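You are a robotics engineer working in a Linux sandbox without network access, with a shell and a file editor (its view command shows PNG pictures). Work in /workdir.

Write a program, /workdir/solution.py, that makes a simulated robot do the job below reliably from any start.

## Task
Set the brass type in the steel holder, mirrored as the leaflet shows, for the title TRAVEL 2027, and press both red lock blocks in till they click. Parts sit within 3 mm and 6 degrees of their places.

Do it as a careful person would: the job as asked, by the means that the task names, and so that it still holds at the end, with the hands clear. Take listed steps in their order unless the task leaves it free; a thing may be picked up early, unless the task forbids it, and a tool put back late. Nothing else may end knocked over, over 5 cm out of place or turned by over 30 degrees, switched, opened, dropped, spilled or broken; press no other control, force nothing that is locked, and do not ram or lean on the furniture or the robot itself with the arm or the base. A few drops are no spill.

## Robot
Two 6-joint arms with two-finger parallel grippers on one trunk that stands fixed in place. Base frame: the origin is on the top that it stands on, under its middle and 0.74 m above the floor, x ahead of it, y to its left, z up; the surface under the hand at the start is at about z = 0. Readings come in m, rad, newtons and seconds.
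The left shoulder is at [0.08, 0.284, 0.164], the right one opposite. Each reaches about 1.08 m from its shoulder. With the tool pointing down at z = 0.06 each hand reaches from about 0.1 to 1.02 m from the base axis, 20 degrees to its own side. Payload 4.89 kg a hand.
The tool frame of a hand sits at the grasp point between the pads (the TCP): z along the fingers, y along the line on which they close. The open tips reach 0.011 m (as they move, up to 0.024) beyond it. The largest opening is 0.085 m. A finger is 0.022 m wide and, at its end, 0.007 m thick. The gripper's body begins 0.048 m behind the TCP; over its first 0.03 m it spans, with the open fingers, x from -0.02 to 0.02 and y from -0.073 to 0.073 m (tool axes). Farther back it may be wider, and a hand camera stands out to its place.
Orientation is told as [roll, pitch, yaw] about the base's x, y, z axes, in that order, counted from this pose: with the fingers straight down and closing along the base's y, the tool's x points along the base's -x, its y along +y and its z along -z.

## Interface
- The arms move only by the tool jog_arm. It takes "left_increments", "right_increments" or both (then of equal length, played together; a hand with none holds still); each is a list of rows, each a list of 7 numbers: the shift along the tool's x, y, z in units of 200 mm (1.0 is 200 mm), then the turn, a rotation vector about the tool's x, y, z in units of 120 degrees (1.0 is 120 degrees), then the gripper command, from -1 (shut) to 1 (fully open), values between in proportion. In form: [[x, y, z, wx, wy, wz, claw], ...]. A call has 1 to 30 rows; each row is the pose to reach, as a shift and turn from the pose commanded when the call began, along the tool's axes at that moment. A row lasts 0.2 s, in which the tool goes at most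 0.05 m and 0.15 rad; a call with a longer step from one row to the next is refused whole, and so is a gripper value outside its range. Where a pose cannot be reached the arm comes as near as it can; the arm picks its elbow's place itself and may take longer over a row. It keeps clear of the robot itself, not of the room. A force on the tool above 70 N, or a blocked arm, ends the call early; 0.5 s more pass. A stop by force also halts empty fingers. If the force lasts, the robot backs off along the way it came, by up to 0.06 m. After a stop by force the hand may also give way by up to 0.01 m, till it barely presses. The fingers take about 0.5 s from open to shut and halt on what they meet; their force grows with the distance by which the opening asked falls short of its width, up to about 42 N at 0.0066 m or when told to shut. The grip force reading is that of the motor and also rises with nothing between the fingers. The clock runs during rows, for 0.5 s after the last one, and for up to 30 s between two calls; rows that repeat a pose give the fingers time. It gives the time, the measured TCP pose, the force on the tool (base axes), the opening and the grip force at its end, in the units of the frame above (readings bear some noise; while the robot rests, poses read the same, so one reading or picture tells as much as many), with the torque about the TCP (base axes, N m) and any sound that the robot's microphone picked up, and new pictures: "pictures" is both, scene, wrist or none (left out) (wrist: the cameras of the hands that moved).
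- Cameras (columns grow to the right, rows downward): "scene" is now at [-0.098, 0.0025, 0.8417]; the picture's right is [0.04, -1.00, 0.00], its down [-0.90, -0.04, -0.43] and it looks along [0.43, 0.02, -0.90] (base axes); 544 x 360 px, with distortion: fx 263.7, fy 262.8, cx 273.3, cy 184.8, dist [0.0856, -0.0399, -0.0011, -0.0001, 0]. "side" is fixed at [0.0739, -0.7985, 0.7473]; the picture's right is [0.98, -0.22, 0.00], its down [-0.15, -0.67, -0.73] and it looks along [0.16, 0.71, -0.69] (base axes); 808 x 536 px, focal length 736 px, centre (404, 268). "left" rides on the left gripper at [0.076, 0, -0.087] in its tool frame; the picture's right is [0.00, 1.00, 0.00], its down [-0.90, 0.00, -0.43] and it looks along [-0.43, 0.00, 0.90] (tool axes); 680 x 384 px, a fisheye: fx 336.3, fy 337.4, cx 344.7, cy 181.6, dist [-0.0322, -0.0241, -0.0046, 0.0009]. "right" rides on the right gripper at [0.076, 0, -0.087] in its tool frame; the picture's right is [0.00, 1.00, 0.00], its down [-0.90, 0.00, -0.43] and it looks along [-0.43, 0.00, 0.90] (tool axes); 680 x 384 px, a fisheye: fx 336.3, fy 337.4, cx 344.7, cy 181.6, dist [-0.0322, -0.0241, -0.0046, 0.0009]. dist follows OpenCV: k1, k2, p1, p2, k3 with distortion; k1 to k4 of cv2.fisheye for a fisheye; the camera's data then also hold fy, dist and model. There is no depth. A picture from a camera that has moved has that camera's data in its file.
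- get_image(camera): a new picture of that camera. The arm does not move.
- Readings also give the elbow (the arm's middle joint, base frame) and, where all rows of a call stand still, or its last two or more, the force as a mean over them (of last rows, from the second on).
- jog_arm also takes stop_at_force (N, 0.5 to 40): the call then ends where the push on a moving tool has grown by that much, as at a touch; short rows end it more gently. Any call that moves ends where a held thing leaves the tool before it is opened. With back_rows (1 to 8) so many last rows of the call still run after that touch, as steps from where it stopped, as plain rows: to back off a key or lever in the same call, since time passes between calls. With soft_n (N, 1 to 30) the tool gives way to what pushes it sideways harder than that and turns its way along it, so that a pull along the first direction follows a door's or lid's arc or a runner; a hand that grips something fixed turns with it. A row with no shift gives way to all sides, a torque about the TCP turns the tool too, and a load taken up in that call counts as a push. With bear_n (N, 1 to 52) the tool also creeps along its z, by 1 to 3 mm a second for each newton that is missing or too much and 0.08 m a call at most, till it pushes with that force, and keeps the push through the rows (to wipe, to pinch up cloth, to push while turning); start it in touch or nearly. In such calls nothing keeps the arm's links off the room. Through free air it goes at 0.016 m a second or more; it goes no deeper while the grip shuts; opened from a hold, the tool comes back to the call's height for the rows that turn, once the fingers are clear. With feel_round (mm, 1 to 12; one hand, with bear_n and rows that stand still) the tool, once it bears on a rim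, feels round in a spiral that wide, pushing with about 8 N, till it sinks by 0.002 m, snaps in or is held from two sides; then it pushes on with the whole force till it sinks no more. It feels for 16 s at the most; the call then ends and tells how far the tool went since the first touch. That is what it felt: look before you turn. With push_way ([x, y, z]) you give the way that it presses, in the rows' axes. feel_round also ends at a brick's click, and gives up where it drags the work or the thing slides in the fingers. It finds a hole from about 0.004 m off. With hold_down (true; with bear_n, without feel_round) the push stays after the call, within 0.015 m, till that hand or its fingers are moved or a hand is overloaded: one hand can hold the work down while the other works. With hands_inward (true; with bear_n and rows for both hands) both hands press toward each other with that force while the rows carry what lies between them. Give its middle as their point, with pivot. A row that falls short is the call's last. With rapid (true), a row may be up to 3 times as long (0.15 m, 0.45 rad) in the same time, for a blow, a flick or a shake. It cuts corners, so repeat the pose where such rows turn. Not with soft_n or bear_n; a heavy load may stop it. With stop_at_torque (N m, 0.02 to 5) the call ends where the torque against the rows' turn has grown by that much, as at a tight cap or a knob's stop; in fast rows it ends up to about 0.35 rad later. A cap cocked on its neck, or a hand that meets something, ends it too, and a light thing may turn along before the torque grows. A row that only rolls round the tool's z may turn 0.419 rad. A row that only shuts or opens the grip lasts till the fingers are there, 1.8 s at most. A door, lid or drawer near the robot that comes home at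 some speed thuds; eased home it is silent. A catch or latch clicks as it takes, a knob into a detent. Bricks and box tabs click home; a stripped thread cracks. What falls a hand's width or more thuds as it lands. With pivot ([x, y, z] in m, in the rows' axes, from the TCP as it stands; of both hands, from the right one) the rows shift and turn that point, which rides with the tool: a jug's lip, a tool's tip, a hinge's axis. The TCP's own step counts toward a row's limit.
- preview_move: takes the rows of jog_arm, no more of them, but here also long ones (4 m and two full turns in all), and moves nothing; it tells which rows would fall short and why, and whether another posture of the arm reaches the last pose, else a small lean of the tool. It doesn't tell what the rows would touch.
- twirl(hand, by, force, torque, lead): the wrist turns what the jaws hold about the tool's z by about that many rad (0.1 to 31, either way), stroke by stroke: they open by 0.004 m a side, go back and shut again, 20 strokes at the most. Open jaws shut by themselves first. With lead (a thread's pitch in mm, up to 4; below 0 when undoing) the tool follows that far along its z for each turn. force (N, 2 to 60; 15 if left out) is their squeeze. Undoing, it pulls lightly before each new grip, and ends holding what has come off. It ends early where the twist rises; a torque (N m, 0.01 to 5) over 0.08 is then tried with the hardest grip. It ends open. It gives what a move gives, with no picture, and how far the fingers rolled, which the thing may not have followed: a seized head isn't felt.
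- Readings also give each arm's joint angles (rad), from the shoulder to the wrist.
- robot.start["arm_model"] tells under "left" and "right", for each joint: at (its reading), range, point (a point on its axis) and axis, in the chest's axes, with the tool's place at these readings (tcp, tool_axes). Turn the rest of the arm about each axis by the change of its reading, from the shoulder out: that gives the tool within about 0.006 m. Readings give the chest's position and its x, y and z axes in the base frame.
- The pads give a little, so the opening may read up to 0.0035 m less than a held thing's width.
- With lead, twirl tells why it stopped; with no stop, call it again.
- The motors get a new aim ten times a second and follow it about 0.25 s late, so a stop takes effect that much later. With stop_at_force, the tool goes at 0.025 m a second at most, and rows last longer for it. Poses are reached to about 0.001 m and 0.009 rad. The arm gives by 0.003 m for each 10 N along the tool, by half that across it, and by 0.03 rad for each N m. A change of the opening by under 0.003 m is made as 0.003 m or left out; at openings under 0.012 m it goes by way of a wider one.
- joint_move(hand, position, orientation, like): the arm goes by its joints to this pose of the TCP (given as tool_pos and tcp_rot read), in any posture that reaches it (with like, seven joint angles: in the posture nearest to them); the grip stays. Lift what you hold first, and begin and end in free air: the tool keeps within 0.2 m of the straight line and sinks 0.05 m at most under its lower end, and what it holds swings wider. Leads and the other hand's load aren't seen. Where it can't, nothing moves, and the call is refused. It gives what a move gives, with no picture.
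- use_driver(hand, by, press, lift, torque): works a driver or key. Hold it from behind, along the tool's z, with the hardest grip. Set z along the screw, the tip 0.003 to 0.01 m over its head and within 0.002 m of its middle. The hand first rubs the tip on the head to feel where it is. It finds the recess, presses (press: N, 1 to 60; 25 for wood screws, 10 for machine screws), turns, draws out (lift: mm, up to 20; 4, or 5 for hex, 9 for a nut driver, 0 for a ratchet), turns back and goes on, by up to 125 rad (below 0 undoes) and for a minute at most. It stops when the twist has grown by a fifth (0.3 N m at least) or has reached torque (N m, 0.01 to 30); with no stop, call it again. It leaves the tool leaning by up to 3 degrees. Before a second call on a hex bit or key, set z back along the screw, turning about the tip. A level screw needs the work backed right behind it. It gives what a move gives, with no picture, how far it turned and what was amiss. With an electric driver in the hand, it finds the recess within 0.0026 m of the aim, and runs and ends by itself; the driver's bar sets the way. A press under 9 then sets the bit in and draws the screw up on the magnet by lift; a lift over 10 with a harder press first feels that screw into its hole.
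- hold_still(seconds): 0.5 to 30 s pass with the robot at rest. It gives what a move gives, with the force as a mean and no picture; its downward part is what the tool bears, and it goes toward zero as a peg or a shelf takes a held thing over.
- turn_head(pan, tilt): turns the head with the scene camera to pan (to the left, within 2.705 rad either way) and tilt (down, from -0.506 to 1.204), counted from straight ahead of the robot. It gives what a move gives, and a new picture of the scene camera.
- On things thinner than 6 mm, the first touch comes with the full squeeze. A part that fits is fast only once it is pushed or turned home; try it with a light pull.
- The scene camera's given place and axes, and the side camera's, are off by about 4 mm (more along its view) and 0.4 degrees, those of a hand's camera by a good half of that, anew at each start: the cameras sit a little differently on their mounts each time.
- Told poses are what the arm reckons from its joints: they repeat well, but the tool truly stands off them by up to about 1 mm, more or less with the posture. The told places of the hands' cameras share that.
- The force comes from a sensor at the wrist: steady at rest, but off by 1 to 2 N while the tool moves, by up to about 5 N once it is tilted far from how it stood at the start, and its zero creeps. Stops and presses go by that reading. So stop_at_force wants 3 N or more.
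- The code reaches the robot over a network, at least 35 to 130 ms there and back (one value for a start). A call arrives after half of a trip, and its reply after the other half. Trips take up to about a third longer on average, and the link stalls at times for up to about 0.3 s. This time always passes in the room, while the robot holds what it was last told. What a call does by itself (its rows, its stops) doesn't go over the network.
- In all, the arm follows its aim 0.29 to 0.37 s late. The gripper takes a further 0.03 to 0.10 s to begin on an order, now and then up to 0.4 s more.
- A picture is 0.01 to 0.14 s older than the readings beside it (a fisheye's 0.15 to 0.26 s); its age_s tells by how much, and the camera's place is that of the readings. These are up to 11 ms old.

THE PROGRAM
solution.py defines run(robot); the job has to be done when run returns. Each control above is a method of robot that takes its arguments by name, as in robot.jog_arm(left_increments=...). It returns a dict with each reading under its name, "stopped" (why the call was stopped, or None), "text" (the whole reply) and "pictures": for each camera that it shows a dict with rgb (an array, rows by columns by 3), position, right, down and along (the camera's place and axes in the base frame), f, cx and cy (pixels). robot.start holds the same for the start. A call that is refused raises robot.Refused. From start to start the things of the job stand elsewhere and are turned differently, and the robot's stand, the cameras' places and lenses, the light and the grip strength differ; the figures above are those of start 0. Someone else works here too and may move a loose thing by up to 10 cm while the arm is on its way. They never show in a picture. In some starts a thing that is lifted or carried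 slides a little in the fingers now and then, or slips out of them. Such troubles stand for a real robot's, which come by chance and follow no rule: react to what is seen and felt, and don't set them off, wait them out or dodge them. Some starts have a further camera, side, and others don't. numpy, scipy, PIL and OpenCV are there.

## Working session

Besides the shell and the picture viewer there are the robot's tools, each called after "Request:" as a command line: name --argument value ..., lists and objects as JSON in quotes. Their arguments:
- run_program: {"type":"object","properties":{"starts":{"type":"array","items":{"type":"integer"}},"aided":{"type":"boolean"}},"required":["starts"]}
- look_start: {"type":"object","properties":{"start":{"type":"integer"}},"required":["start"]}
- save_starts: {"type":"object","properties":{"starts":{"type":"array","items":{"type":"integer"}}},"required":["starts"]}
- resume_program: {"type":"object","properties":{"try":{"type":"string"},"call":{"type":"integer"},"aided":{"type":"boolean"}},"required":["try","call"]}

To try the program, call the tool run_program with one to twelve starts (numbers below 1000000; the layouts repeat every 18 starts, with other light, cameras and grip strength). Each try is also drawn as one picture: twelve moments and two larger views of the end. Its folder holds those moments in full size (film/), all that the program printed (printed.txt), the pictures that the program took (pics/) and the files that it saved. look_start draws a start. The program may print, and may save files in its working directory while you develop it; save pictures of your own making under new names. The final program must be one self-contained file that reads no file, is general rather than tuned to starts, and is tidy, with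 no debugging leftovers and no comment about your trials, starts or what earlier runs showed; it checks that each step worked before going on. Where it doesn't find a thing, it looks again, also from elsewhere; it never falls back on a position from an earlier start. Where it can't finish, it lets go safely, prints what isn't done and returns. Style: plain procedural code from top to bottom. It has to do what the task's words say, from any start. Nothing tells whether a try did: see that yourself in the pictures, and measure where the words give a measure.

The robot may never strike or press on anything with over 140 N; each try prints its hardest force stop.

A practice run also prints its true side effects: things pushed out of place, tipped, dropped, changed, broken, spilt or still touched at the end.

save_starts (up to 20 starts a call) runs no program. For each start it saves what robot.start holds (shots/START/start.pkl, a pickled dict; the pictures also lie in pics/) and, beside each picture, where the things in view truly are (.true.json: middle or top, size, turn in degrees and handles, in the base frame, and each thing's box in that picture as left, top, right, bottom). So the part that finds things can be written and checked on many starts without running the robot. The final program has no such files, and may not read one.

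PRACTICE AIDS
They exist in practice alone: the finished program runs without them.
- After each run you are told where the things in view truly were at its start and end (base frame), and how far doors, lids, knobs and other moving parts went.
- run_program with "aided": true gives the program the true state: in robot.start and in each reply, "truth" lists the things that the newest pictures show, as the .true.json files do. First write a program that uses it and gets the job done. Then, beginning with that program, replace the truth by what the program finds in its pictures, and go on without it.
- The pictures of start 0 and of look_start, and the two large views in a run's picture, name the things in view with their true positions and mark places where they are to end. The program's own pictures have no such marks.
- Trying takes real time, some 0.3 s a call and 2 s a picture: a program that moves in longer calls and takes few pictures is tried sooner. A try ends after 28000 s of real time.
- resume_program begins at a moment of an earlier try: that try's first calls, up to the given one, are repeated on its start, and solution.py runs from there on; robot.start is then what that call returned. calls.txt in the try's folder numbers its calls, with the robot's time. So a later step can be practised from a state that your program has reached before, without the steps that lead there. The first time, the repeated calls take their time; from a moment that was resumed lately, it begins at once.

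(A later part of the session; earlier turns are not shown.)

```bash
cd /workdir; cat src/b_vision.py
```

```text
# ---------------------------------------------------------------- hand cameras

def make_view(picture, hand, opening):
    """A hand camera's picture, with the colour channels that the fits work on."""
    rgb = picture["rgb"].astype(np.float32)
    r, g, b = cv2.split(cv2.GaussianBlur(rgb, (0, 0), 0.6) + 6)
    light, yellow = np.log(r + g + b), np.log(g / b)
    glare = np.clip((g - 220) / 25, 0, 1.3)
    brass = (yellow - np.percentile(yellow[20:220, 120:560], 30)) * (1 + glare)
    channels = {"light": light, "dark": -light, "glyph": np.sqrt(r + g),
                "red": np.clip((r - g) / (r + g), 0.2, 0.6) * 3, "paint": (r - g) / 100,
                "brass": np.clip(brass, 0.1, 0.8)}
    return SimpleNamespace(picture=picture, hand=hand, opening=opening, channels=channels, eye=None)


def camera(view, mount=None):
    """Place and axes of the camera, corrected for how it really sits on its mount."""
    mount = state.mount[view.hand] if mount is None else mount
    if view.eye is None or view.eye[0] is not mount:
        axes = np.array([view.picture[name] for name in ("right", "down", "along")]).T
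        view.eye = (mount, view.picture["position"] + axes @ mount[:3], axes @ about(mount[3:]))
    return view.eye[1:]


def fisheye_stretch(angle, k):
    t = angle * angle
    return 1 + t * (k[0] + t * (k[1] + t * (k[2] + t * k[3])))


def project(view, points):
    eye, axes = camera(view)
    lens = view.picture
    seen = (points - eye) @ axes
    radius = np.hypot(seen[..., 0], seen[..., 1]) + 1e-12
    angle = np.minimum(np.arctan2(radius, seen[..., 2]), 1.3)
    scale = angle * fisheye_stretch(angle, lens["dist"]) / radius
    return seen[..., :2] * scale[..., None] * [lens["f"], lens["fy"]] + [lens["cx"], lens["cy"]]


def on_plane(view, pixels, z, mount=None):
    """Where the rays through these pixels meet the level plane at height z."""
    eye, axes = camera(view, mount)
    lens = view.picture
    bent = (pixels - np.array([lens["cx"], lens["cy"]])) / [lens["f"], lens["fy"]]
    angle = radius = np.linalg.norm(bent, axis=-1, keepdims=True) + 1e-12
    for _ in range(6):
        angle = radius / fisheye_stretch(angle, lens["dist"])
    rays = np.concatenate([bent / radius * np.sin(angle), np.cos(angle)], -1) @ axes.T
    return eye + rays * ((z - eye[2]) / rays[..., 2])[..., None]


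def along_ray(view, point, z):
    """The point at height z that the camera sees in the same direction as this one."""
    eye = camera(view)[0]
    return eye + (point - eye) * (z - eye[2]) / (point[2] - eye[2])


def sample(view, channel, pixels):
    rows = np.float32(pixels).reshape(-1, pixels.shape[-2], 2)
    values = cv2.remap(view.channels[channel], rows, None, cv2.INTER_LINEAR,
                       borderMode=cv2.BORDER_REPLICATE)
    return values.reshape(pixels.shape[:-1])


def in_sight(view, pixels):
    """Whether pixels lie in the lens's circle and are not hidden by the fingers."""
    across, down = pixels[..., 0] - view.picture["cx"], pixels[..., 1]
    between_fingers = (abs(across) < view.opening * 1150) & (down < 330)
    return (np.hypot(across, down - 182) < 320) & (down > 2) & ((down < 222) | between_fingers)


def blobs(view, channel, level, least):
    """Pixel lists of the patches in which a channel exceeds the level."""
    mask = np.uint8(view.channels[channel] > level)
    count, labels, stats, middles = cv2.connectedComponentsWithStats(
        cv2.morphologyEx(mask, cv2.MORPH_OPEN, np.ones((3, 3))))
    return [np.argwhere(labels == i)[:, ::-1].astype(float) for i in range(1, count)
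            if stats[i, cv2.CC_STAT_AREA] >= least and in_sight(view, middles[i])]


def extents(points):
    """Width and length of the rectangle that has the same spread as these level points."""
    return np.sqrt(abs(np.linalg.eigvalsh(np.cov(points[:, :2].T))) * 12)


def views_of(views, point, slant=50 * DEG):
    """The views that show a point from fairly above, the nearest first."""
    def shows(view):
        eye = camera(view)[0]
        around = point + grid(24 * MM, 24 * MM, 12 * MM)
        return (apart(eye, point) < np.tan(slant) * (eye[2] - point[2])
                and in_sight(view, project(view, around)).all())
    return sorted(filter(shows, views), key=lambda v: np.linalg.norm(camera(v)[0] - point))


# ---------------------------------------------------------------- the holder

OUTER_EDGE, CHANNEL_EDGE, MARK_EDGE = range(3)


def holder_edges():
    """Points on the edges of the holder's top, their outward normals and the sort of edge."""
    boxes = [(0, 0, 78, 47, 14, 8, OUTER_EDGE)]
    for y in (-22, 22):
        boxes += [(0, y, 66, 13, 12, 4, CHANNEL_EDGE), (-72.5, y, 3.5, 9, 4, 6, MARK_EDGE)]
    edges = []
    for x, y, half_x, half_y, along, across, sort in boxes:
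        for sign in (-1, 1):
            edges += [(x + t, y + sign * half_y, 0, sign, sort)
                      for t in np.linspace(-1, 1, along) * max(half_x - 8, 1.4)]
            edges += [(x + sign * half_x, y + t, sign, 0, sort)
                      for t in np.linspace(-0.6, 0.6, across) * half_y]
    edges = np.array(edges, float)
    sorts = edges[:, 4]
    heights = RIM_Z + (sorts == MARK_EDGE) * 0.3 * MM
    return np.c_[edges[:, :2] * MM, heights], np.c_[edges[:, 2:4], 0 * sorts], sorts


EDGE_POINTS, EDGE_NORMALS, EDGE_SORTS = holder_edges()


def on_holder(holder, points):
    """Base coordinates of points given in the frame of a holder at (x, y, yaw)."""
    return np.array(points) @ about_z(holder[2]).T + [holder[0], holder[1], 0]


def in_holder(holder, point):
    return (point - np.array([holder[0], holder[1], 0])) @ about_z(holder[2])


def hidden_by(view, pixels, parts):
    """Which of the pixels the given parts cover."""
    mask = np.zeros(view.picture["rgb"].shape[:2], np.uint8)
    for part in parts:
        corners = (np.indices((2, 2, 2)).reshape(3, -1).T - 0.5) * (size_of(part) + 3 * MM)
        outline = cv2.convexHull(np.int32(project(view, part.centre + corners @ part.axes.T)))
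        cv2.fillConvexPoly(mask, outline, 1)
    column, row = np.int32(np.clip(pixels, 0, np.array(mask.shape[::-1]) - 1)).T
    return mask[row, column] > 0


def edge_matches(view, holder, reach, covers):
    """Search across each model edge: which should show, which were found, and at what pixel."""
    points, normals = on_holder(holder, EDGE_POINTS), EDGE_NORMALS @ about_z(holder[2]).T
    offsets = np.arange(-reach, reach, 0.1 * MM)
    pixels = project(view, points[:, None] + normals[:, None] * offsets[:, None])
    sorts = EDGE_SORTS[:, None]
    profile = np.where(sorts == MARK_EDGE, -sample(view, "paint", pixels), sample(view, "light", pixels))
    slope = np.gradient(cv2.GaussianBlur(profile, (13, 1), 2), 0.1, axis=1)
    slope = np.where(sorts == OUTER_EDGE, abs(slope), slope)
    best = slope.argmax(1)
    wall_shows = ((camera(view)[0] - points) * normals).sum(1) < -12 * MM
    expected = (in_sight(view, pixels).all(1) & ((EDGE_SORTS != CHANNEL_EDGE) | wall_shows)
                & ~hidden_by(view, pixels[:, len(offsets) // 2], covers))
    found = expected & (slope.max(1) > 0.06) & (best > 1) & (best < len(offsets) - 2)
    return expected, found, pixels[np.arange(len(points)), best]


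def fit_holder(views, holder, reaches, covers=(), calibrate=False):
    """Refine the holder's (x, y, yaw), and the camera's mount if asked; also give the count and
    the share of its edge points that fit."""
    hand, start = views[0].hand, np.array(holder)
    mount_play = np.array([3, 3, 4, 4, 4, 0.5]) * MM
    for reach in np.array(reaches) * MM:
        matches = [edge_matches(view, holder, reach, covers) for view in views]

        def misses(x):
            points, normals = on_holder(x, EDGE_POINTS), EDGE_NORMALS @ about_z(x[2]).T
            mount = x[3:] if calibrate else None
            return np.concatenate([
                ((on_plane(view, pixels[found], points[found, 2], mount) - points[found])
                 * normals[found]).sum(1) for view, (_, found, pixels) in zip(views, matches)]) / MM

        x = np.r_[holder, state.mount[hand]] if calibrate else np.array(holder)
        for _ in range(4):
            weights = 1 / np.hypot(1, misses(x) / max(0.3, reach / MM / 4))
            x = settle(lambda y: np.r_[misses(y) * weights, (y[:3] - start) * [500, 500, 30],
                                       y[3:] / mount_play[:len(y) - 3]], x, [MM] * len(x), 1)
        holder = x[:3]
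        if calibrate:
            state.mount[hand] = x[3:]
    count = (abs(misses(x)) < 0.5).sum()
    return SimpleNamespace(holder=holder, count=count,
                           share=count / max(sum(match[0].sum() for match in matches), 40))


def find_holder(views, covers=()):
    """The holder's (x, y, yaw) from its pair of red marks and its edges, or None."""
    guesses = []
    for view in views:
        marks = []
        for pixels in blobs(view, "red", 1.05, 25):
            points = on_plane(view, pixels, RIM_Z)
            short, long = extents(points)
            if 4 * MM < short < 10.5 * MM and 14 * MM < long < 22 * MM:
                marks.append(points.mean(0))
        for a, b in [(a, b) for a in marks for b in marks if abs(apart(a, b) - 44 * MM) < 4 * MM]:
            yaw = heading(a - b) - 90 * DEG
            middle = (a + b) / 2 + 72.5 * MM * about_z(yaw)[:, 0]
            guesses.append(fit_holder([view], [middle[0], middle[1], yaw], [4, 2, 1.2], covers))
    guesses = [guess for guess in guesses if guess.share > 0.45]
    return max(guesses, key=lambda guess: guess.count).holder if guesses else None


# ---------------------------------------------------------------- reading glyphs

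def glyph_picture(kind, width, height, step):
    """The glyph, bright on dark, in a picture of that size and pixel pitch."""
    fine = np.zeros((round(height / MM * 10), round(width / MM * 10)), np.float32)
    middle = np.array(fine.shape[::-1]) // 2
    cv2.fillPoly(fine, [np.int32(np.reshape(line, (-1, 2)) * [1, -1] + middle) for line in GLYPHS[kind]], 1)
    return cv2.resize(cv2.GaussianBlur(fine, (0, 0), 4), grid(width, height, step).shape[1::-1],
                      interpolation=cv2.INTER_AREA)


def standardised(values):
    values = values - values.mean()
    return values / (np.linalg.norm(values) + 1e-6)


FACE_POINTS = grid(16.2 * MM, 22.8 * MM, 0.6 * MM).reshape(-1, 3) + UP * TYPE_SIZE[2] / 2
FINE_GLYPHS = {kind: glyph_picture(kind, 16.2 * MM, 22.8 * MM, 0.6 * MM).ravel() for kind in GLYPHS}
COARSE_GLYPHS = {kind: glyph_picture(kind, 16 * MM, 23 * MM, MM) for kind in GLYPHS}


def glyph_comparison(view, part):
    """A function that gives how a type placed near this one differs from what the view shows.

    The glyph stands proud of the black face, so points that see past the face are left out."""
    sight = (part.centre + part.axes[:, 2] * TYPE_SIZE[2] / 2 - camera(view)[0]) @ part.axes
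    on_face = FACE_POINTS[:, :2] + sight[:2] / max(-sight[2], 0.04) * 1.6 * MM
    keep = (abs(on_face) < TYPE_SIZE[:2] / 2 - 0.9 * MM).all(1)
    points, wanted = FACE_POINTS[keep], standardised(FINE_GLYPHS[part.kind][keep])
    return lambda placed: wanted - standardised(
        sample(view, "glyph", project(view, placed.centre + points @ placed.axes.T)))


def fit_glyph(views, part, stiffness=5):
    """Refine an upright type's place; its score is the correlation in the two best views."""
    comparisons = [glyph_comparison(view, part) for view in views]

    def residuals(change):
        moved = nudged(part, change)
        return np.concatenate([differs(moved) for differs in comparisons] + [change[2:3] * stiffness])
    part = nudged(part, settle(residuals, np.zeros(4), [0.25 * MM, 0.25 * MM, 0.5 * MM, DEG]))
    part.score = np.mean(sorted(1 - np.sum(differs(part) ** 2) / 2 for differs in comparisons)[-2:])
    return part


def glyph_guesses(view, middle, width):
    """Rough matches of all glyphs in a square around the middle, the best first."""
    guesses = []
    square = grid(width, width, MM)
    for yaw in np.arange(0, 180, 10) * DEG:
        points = middle + square @ about_z(yaw).T
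        flat = sample(view, "glyph", project(view, points))
        lively = cv2.blur(flat * flat, (16, 23)) > 1.015 * cv2.blur(flat, (16, 23)) ** 2
        for kind, template in COARSE_GLYPHS.items():
            for turn in (0,) if kind in SAME_BOTH_WAYS else (0, 2):
                match = cv2.matchTemplate(flat, np.rot90(template, turn).copy(), cv2.TM_CCOEFF_NORMED)
                peaks = (match > 0.62) & (match == cv2.dilate(match, np.ones((9, 9)))) & lively[11:-11, 8:-7]
                for row, column in np.argwhere(peaks):
                    face = points[row + 11, column + 7:column + 9].mean(0)
                    guesses.append(new_part(kind, face - UP * TYPE_SIZE[2] / 2,
                                            about_z(yaw + turn * 90 * DEG), match[row, column]))
    return sorted(guesses, key=lambda guess: -guess.score)


def read_types(views, known, middle=None, width=0.3):
    """The upright types besides the known ones, in all of the views or around a middle."""
    found = []
    lift = UP * TYPE_SIZE[2] / 2
    for view in views:
        eye = camera(view)[0]
        around = [eye[0], eye[1], 27 * MM] if middle is None else middle
        tried = []
        for guess in glyph_guesses(view, around, width):
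            face = guess.centre + lift
            claims = [part for part in found if part.score > 0.9] + [part for part in known if part.kind == guess.kind]
            if (not views_of([view], face, 43 * DEG) or sum(apart(face, point) < 9 * MM for point in tried) >= 4
                    or any(apart(face, along_ray(view, part.centre + lift, face[2])) < 9 * MM for part in claims)):
                continue
            tried.append(face)
            guess = fit_glyph([view], guess)
            if guess.score < 0.78:
                continue
            others = [other for other in views_of(views, face) if other is not view][:2]
            starts = [along_ray(view, guess.centre + lift, z * MM) - lift for z in range(23, 64, 10)]
            fits = [fit_glyph([view] + others, new_part(guess.kind, start, guess.axes)) for start in starts]
            found += [fit for fit in fits if -8 * MM < foot_of(fit) < 48 * MM and (
                fit.score > 0.92 or fit.score > 0.8 and outline_score([view] + others, fit, 3) > 0.2)]
    return best_of(found)


def overlap(part, other):
    return np.linalg.norm((part.centre - other.centre) * [1, 1, 0.8]) < 14 * MM


def first_of(parts):
    """Of parts that claim the same place, keep the first."""
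    kept = []
    for part in parts:
        if not any(overlap(part, other) for other in kept):
            kept.append(part)
    return kept


def best_of(parts):
    return first_of(sorted(parts, key=lambda part: -part.score))


# ---------------------------------------------------------------- outlines of blocks

def prism(corners, bottom, top, channel, top_coloured=True):
    """Points on a prism's edges, with the two faces that meet there, for outline_score."""
    corners = np.array(corners, float)
    ahead = np.roll(corners, -1, 0) - corners
    walls = np.c_[ahead[:, 1], -ahead[:, 0], 0 * ahead[:, 0]]
    cap = UP if top_coloured else 0 * UP
    samples = []
    for i, corner in enumerate(corners):
        low, high, run = np.r_[corner, bottom], np.r_[corner, top], np.r_[ahead[i], 0]
        for start, edge, left, right in [(low, run, walls[i], -UP), (high, run, cap, walls[i]),
                                         (low, high - low, walls[i - 1], walls[i])]:
            count = max(1, round(np.linalg.norm(edge) / 3))
            samples += [((start + edge * (k + 0.5) / count) * MM, edge / count * MM, left, right)
                        for k in range(count)]
    return channel, np.array(samples)


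def rectangle(half_x, half_y):
    return [(half_x, -half_y), (half_x, half_y), (-half_x, half_y), (-half_x, -half_y)]


KNOB_CIRCLE = [8 * about_z(angle)[:2, 0] for angle in np.arange(0, 360, 22.5) * DEG]
SHAPES = {"brass": [prism(rectangle(9, 12.5), -11.5, 10, "brass", top_coloured=False)],
          "lock": [prism(KNOB_CIRCLE, -1, 13, "red"), prism(rectangle(11, 12.5), -13, -1, "dark")]}
# The blocks look the same after half a turn about their z, so half of the turns will do.
QUARTER_TURNS = [turn for turn in Rotation.create_group("O").as_matrix() if turn[:, 0] @ [1, 2, 4] > 0]
LEVEL_TURNS = [about_z(yaw * DEG) @ turn for yaw in range(0, 90, 15) for turn in QUARTER_TURNS]
ANY_TURNS = list(Rotation.random(400, 0).as_matrix())


def outline_score(views, part, blur):
    """How well the part's coloured outlines show in the views: 1 if all of them do."""
    offsets = np.array([0.4, 1.0])[:, None, None] * blur
    scores = []
    for channel, samples in SHAPES["lock" if part.kind == "lock" else "brass"]:
        offset, edge, left, right = (samples @ part.axes.T).transpose(1, 0, 2)
        points = part.centre + offset
        support, length = 0.0, 1e-9
        for view in views:
            sight = camera(view)[0] - points
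            side = 1.0 * ((sight * left).sum(1) > 0) - ((sight * right).sum(1) > 0)
            rim = side != 0
            if not rim.any():
                continue
            pixels, ahead = project(view, np.array([points[rim], points[rim] + edge[rim]]))
            step = np.linalg.norm(ahead - pixels, axis=1) + 1e-9
            inward = (ahead - pixels)[:, ::-1] * [1, -1] * (side[rim] / step)[:, None]
            inner, outer = pixels + offsets * inward, pixels - offsets * inward
            contrast = (sample(view, channel, inner) - sample(view, channel, outer)).mean(0)
            weight = step * in_sight(view, pixels)
            if channel == "dark":
                weight *= sample(view, "red", pixels) < 1.2
            support += weight @ np.tanh(contrast / 0.4)
            length += weight.sum()
        scores.append(support / max(length, 40))
    return np.mean(scores)


def fit_outline(views, part, blurs, stiffness=20, tipping=False):
    """Refine a part's place and turn about the vertical by its outlines; if asked, its tilt too."""
    steps = [0.4 * MM, 0.4 * MM, 0.6 * MM] + [2 * DEG] * (3 if tipping else 1)
    for blur in blurs:
        simplex = np.vstack([np.zeros(len(steps)), np.diag(steps) * blur])
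        options = {"initial_simplex": simplex, "xatol": 1e-3, "fatol": 2e-3, "maxfev": 35 * len(steps)}
        best = minimize(lambda x: (x[2] * stiffness) ** 2 - outline_score(views, nudged(part, x), blur),
                        simplex[0], method="Nelder-Mead", options=options)
        part = nudged(part, best.x)
    part.score = outline_score(views, part, blurs[-1])
    return part


def best_outlines(views, parts, blur, count):
    return sorted(parts, key=lambda part: -outline_score(views, part, blur))[:count]


def patterned_side(views, part):
    """The direction of the one side of a type that is not plain, which is its face; or None."""
    sides = []
    for axis, normal in [(axis, sign * part.axes[:, axis]) for axis in range(3) for sign in (-1, 1)]:
        middle = part.centre + normal * TYPE_SIZE[axis] / 2
        points = middle + grid(14 * MM, 14 * MM, MM) @ np.roll(part.axes, 2 - axis, 1).T
        spreads = [np.ptp(np.percentile(sample(view, "light", project(view, points)), [15, 85]))
                   for view in views if np.cos(78 * DEG) * np.linalg.norm(camera(view)[0] - middle)
                   < (camera(view)[0] - middle) @ normal]
        sides.append((np.mean(spreads or [0]), normal))
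    (second, _), (first, normal) = sorted(sides, key=lambda side: side[0])[-2:]
    return normal if first > max(0.5, 1.5 * second) else None


def fit_block(views, kind, middle):
    """The pose of a block whose coloured body is near this middle, however it has come to rest."""
    offset = 6 * MM * (kind == "lock")
    guesses = [new_part(kind, middle - offset * axes[:, 2], axes) for axes in LEVEL_TURNS + ANY_TURNS]
    fits = [fit_outline(views, guess, (6, 3), tipping=True) for guess in best_outlines(views, guesses, 6, 5)]
    best = best_outlines(views, fits, 3, 1)[0]
    twins = [new_part(kind, best.centre, best.axes @ turn) for turn in QUARTER_TURNS]
    face = patterned_side(views, best) if kind == "brass" else None
    if face is not None:
        fits, twins = [], [twin for twin in twins if twin.axes[:, 2] @ face > 0.9]
    fits += [fit_outline(views, twin, (3,), tipping=True) for twin in best_outlines(views, twins, 3, 6)]
    fits = [fit_outline(views, fit, (1.5,), tipping=True) for fit in best_outlines(views, fits, 2, 3)]
    best = max(fits, key=lambda fit: fit.score)
    turns = (0, 90 * DEG) if abs(best.axes[2, 2]) > 0.7 else (0,)
    level = best_of([fit_outline(views, nudged(levelled(best), [0, 0, 0, turn]), (3, 1.5)) for turn in turns])[0]
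    return level if level.score > best.score - 0.08 else best


def on_red_mark(view, pixels, holder):
    x, y, _ = in_holder(holder, on_plane(view, pixels, RIM_Z)).T
    return (abs(x + 72.5 * MM) < 6 * MM) & (abs(abs(y) - 22 * MM) < 11.5 * MM)


def depth_of(point, views, channel):
    """The point on the first view's ray at which the other views see most of that colour."""
    def colour(place):
        around = place + grid(15 * MM, 15 * MM, 3 * MM)
        return sum(sample(view, channel, project(view, around)).mean() for view in views[1:])
    heights = sorted(np.arange(10, 58, 2) * MM, key=lambda z: abs(z - 20 * MM))
    return max((along_ray(views[0], point, z) for z in heights), key=colour)


def find_blocks(views, known, holder, middle=None):
    """Lock blocks and unread types besides the known parts, in all of the views or near a middle."""
    found = []
    for kind, channel, level, least in (("lock", "red", 1.3, 60), ("brass", "brass", 0.55, 130)):
        patches = [(view, pixels[~hidden_by(view, pixels, known) & ~on_red_mark(view, pixels, holder)])
                   for view in views for pixels in blobs(view, channel, level, least)]
        tried = []
        for view, pixels in sorted(patches, key=lambda patch: -len(patch[1])):
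            pixels = pixels[~hidden_by(view, pixels, found)] if len(pixels) else pixels
            if len(pixels) < least:
                continue
            points = on_plane(view, pixels, 20 * MM)
            short, long = extents(points)
            if short < (4 * MM if kind == "lock" else 10 * MM) or long > 90 * MM:
                continue
            count = 1 if long < 42 * MM else 2
            for point in kmeans(points, count, seed=0)[0]:
                if (not views_of([view], point) or any(apart(point, other) < 9 * MM for other in tried)
                        or middle is not None and apart(point, middle) > 50 * MM):
                    continue
                tried.append(point)
                near = [view] + [other for other in views_of(views, point) if other is not view][:3]
                fit = fit_block(near, kind, depth_of(point, near, channel))
                # Red print on the leaflet is told from a block by its height and its poor fit.
                highest, enough = (48 * MM, 0.3) if fit.centre[0] < LEAFLET_X else (8 * MM, 0.45)
                if fit.score > enough and -12 * MM < foot_of(fit) < highest:
                    found.append(fit)
    return [part for part in best_of(found) if not any(overlap(part, other) for other in known)]
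```

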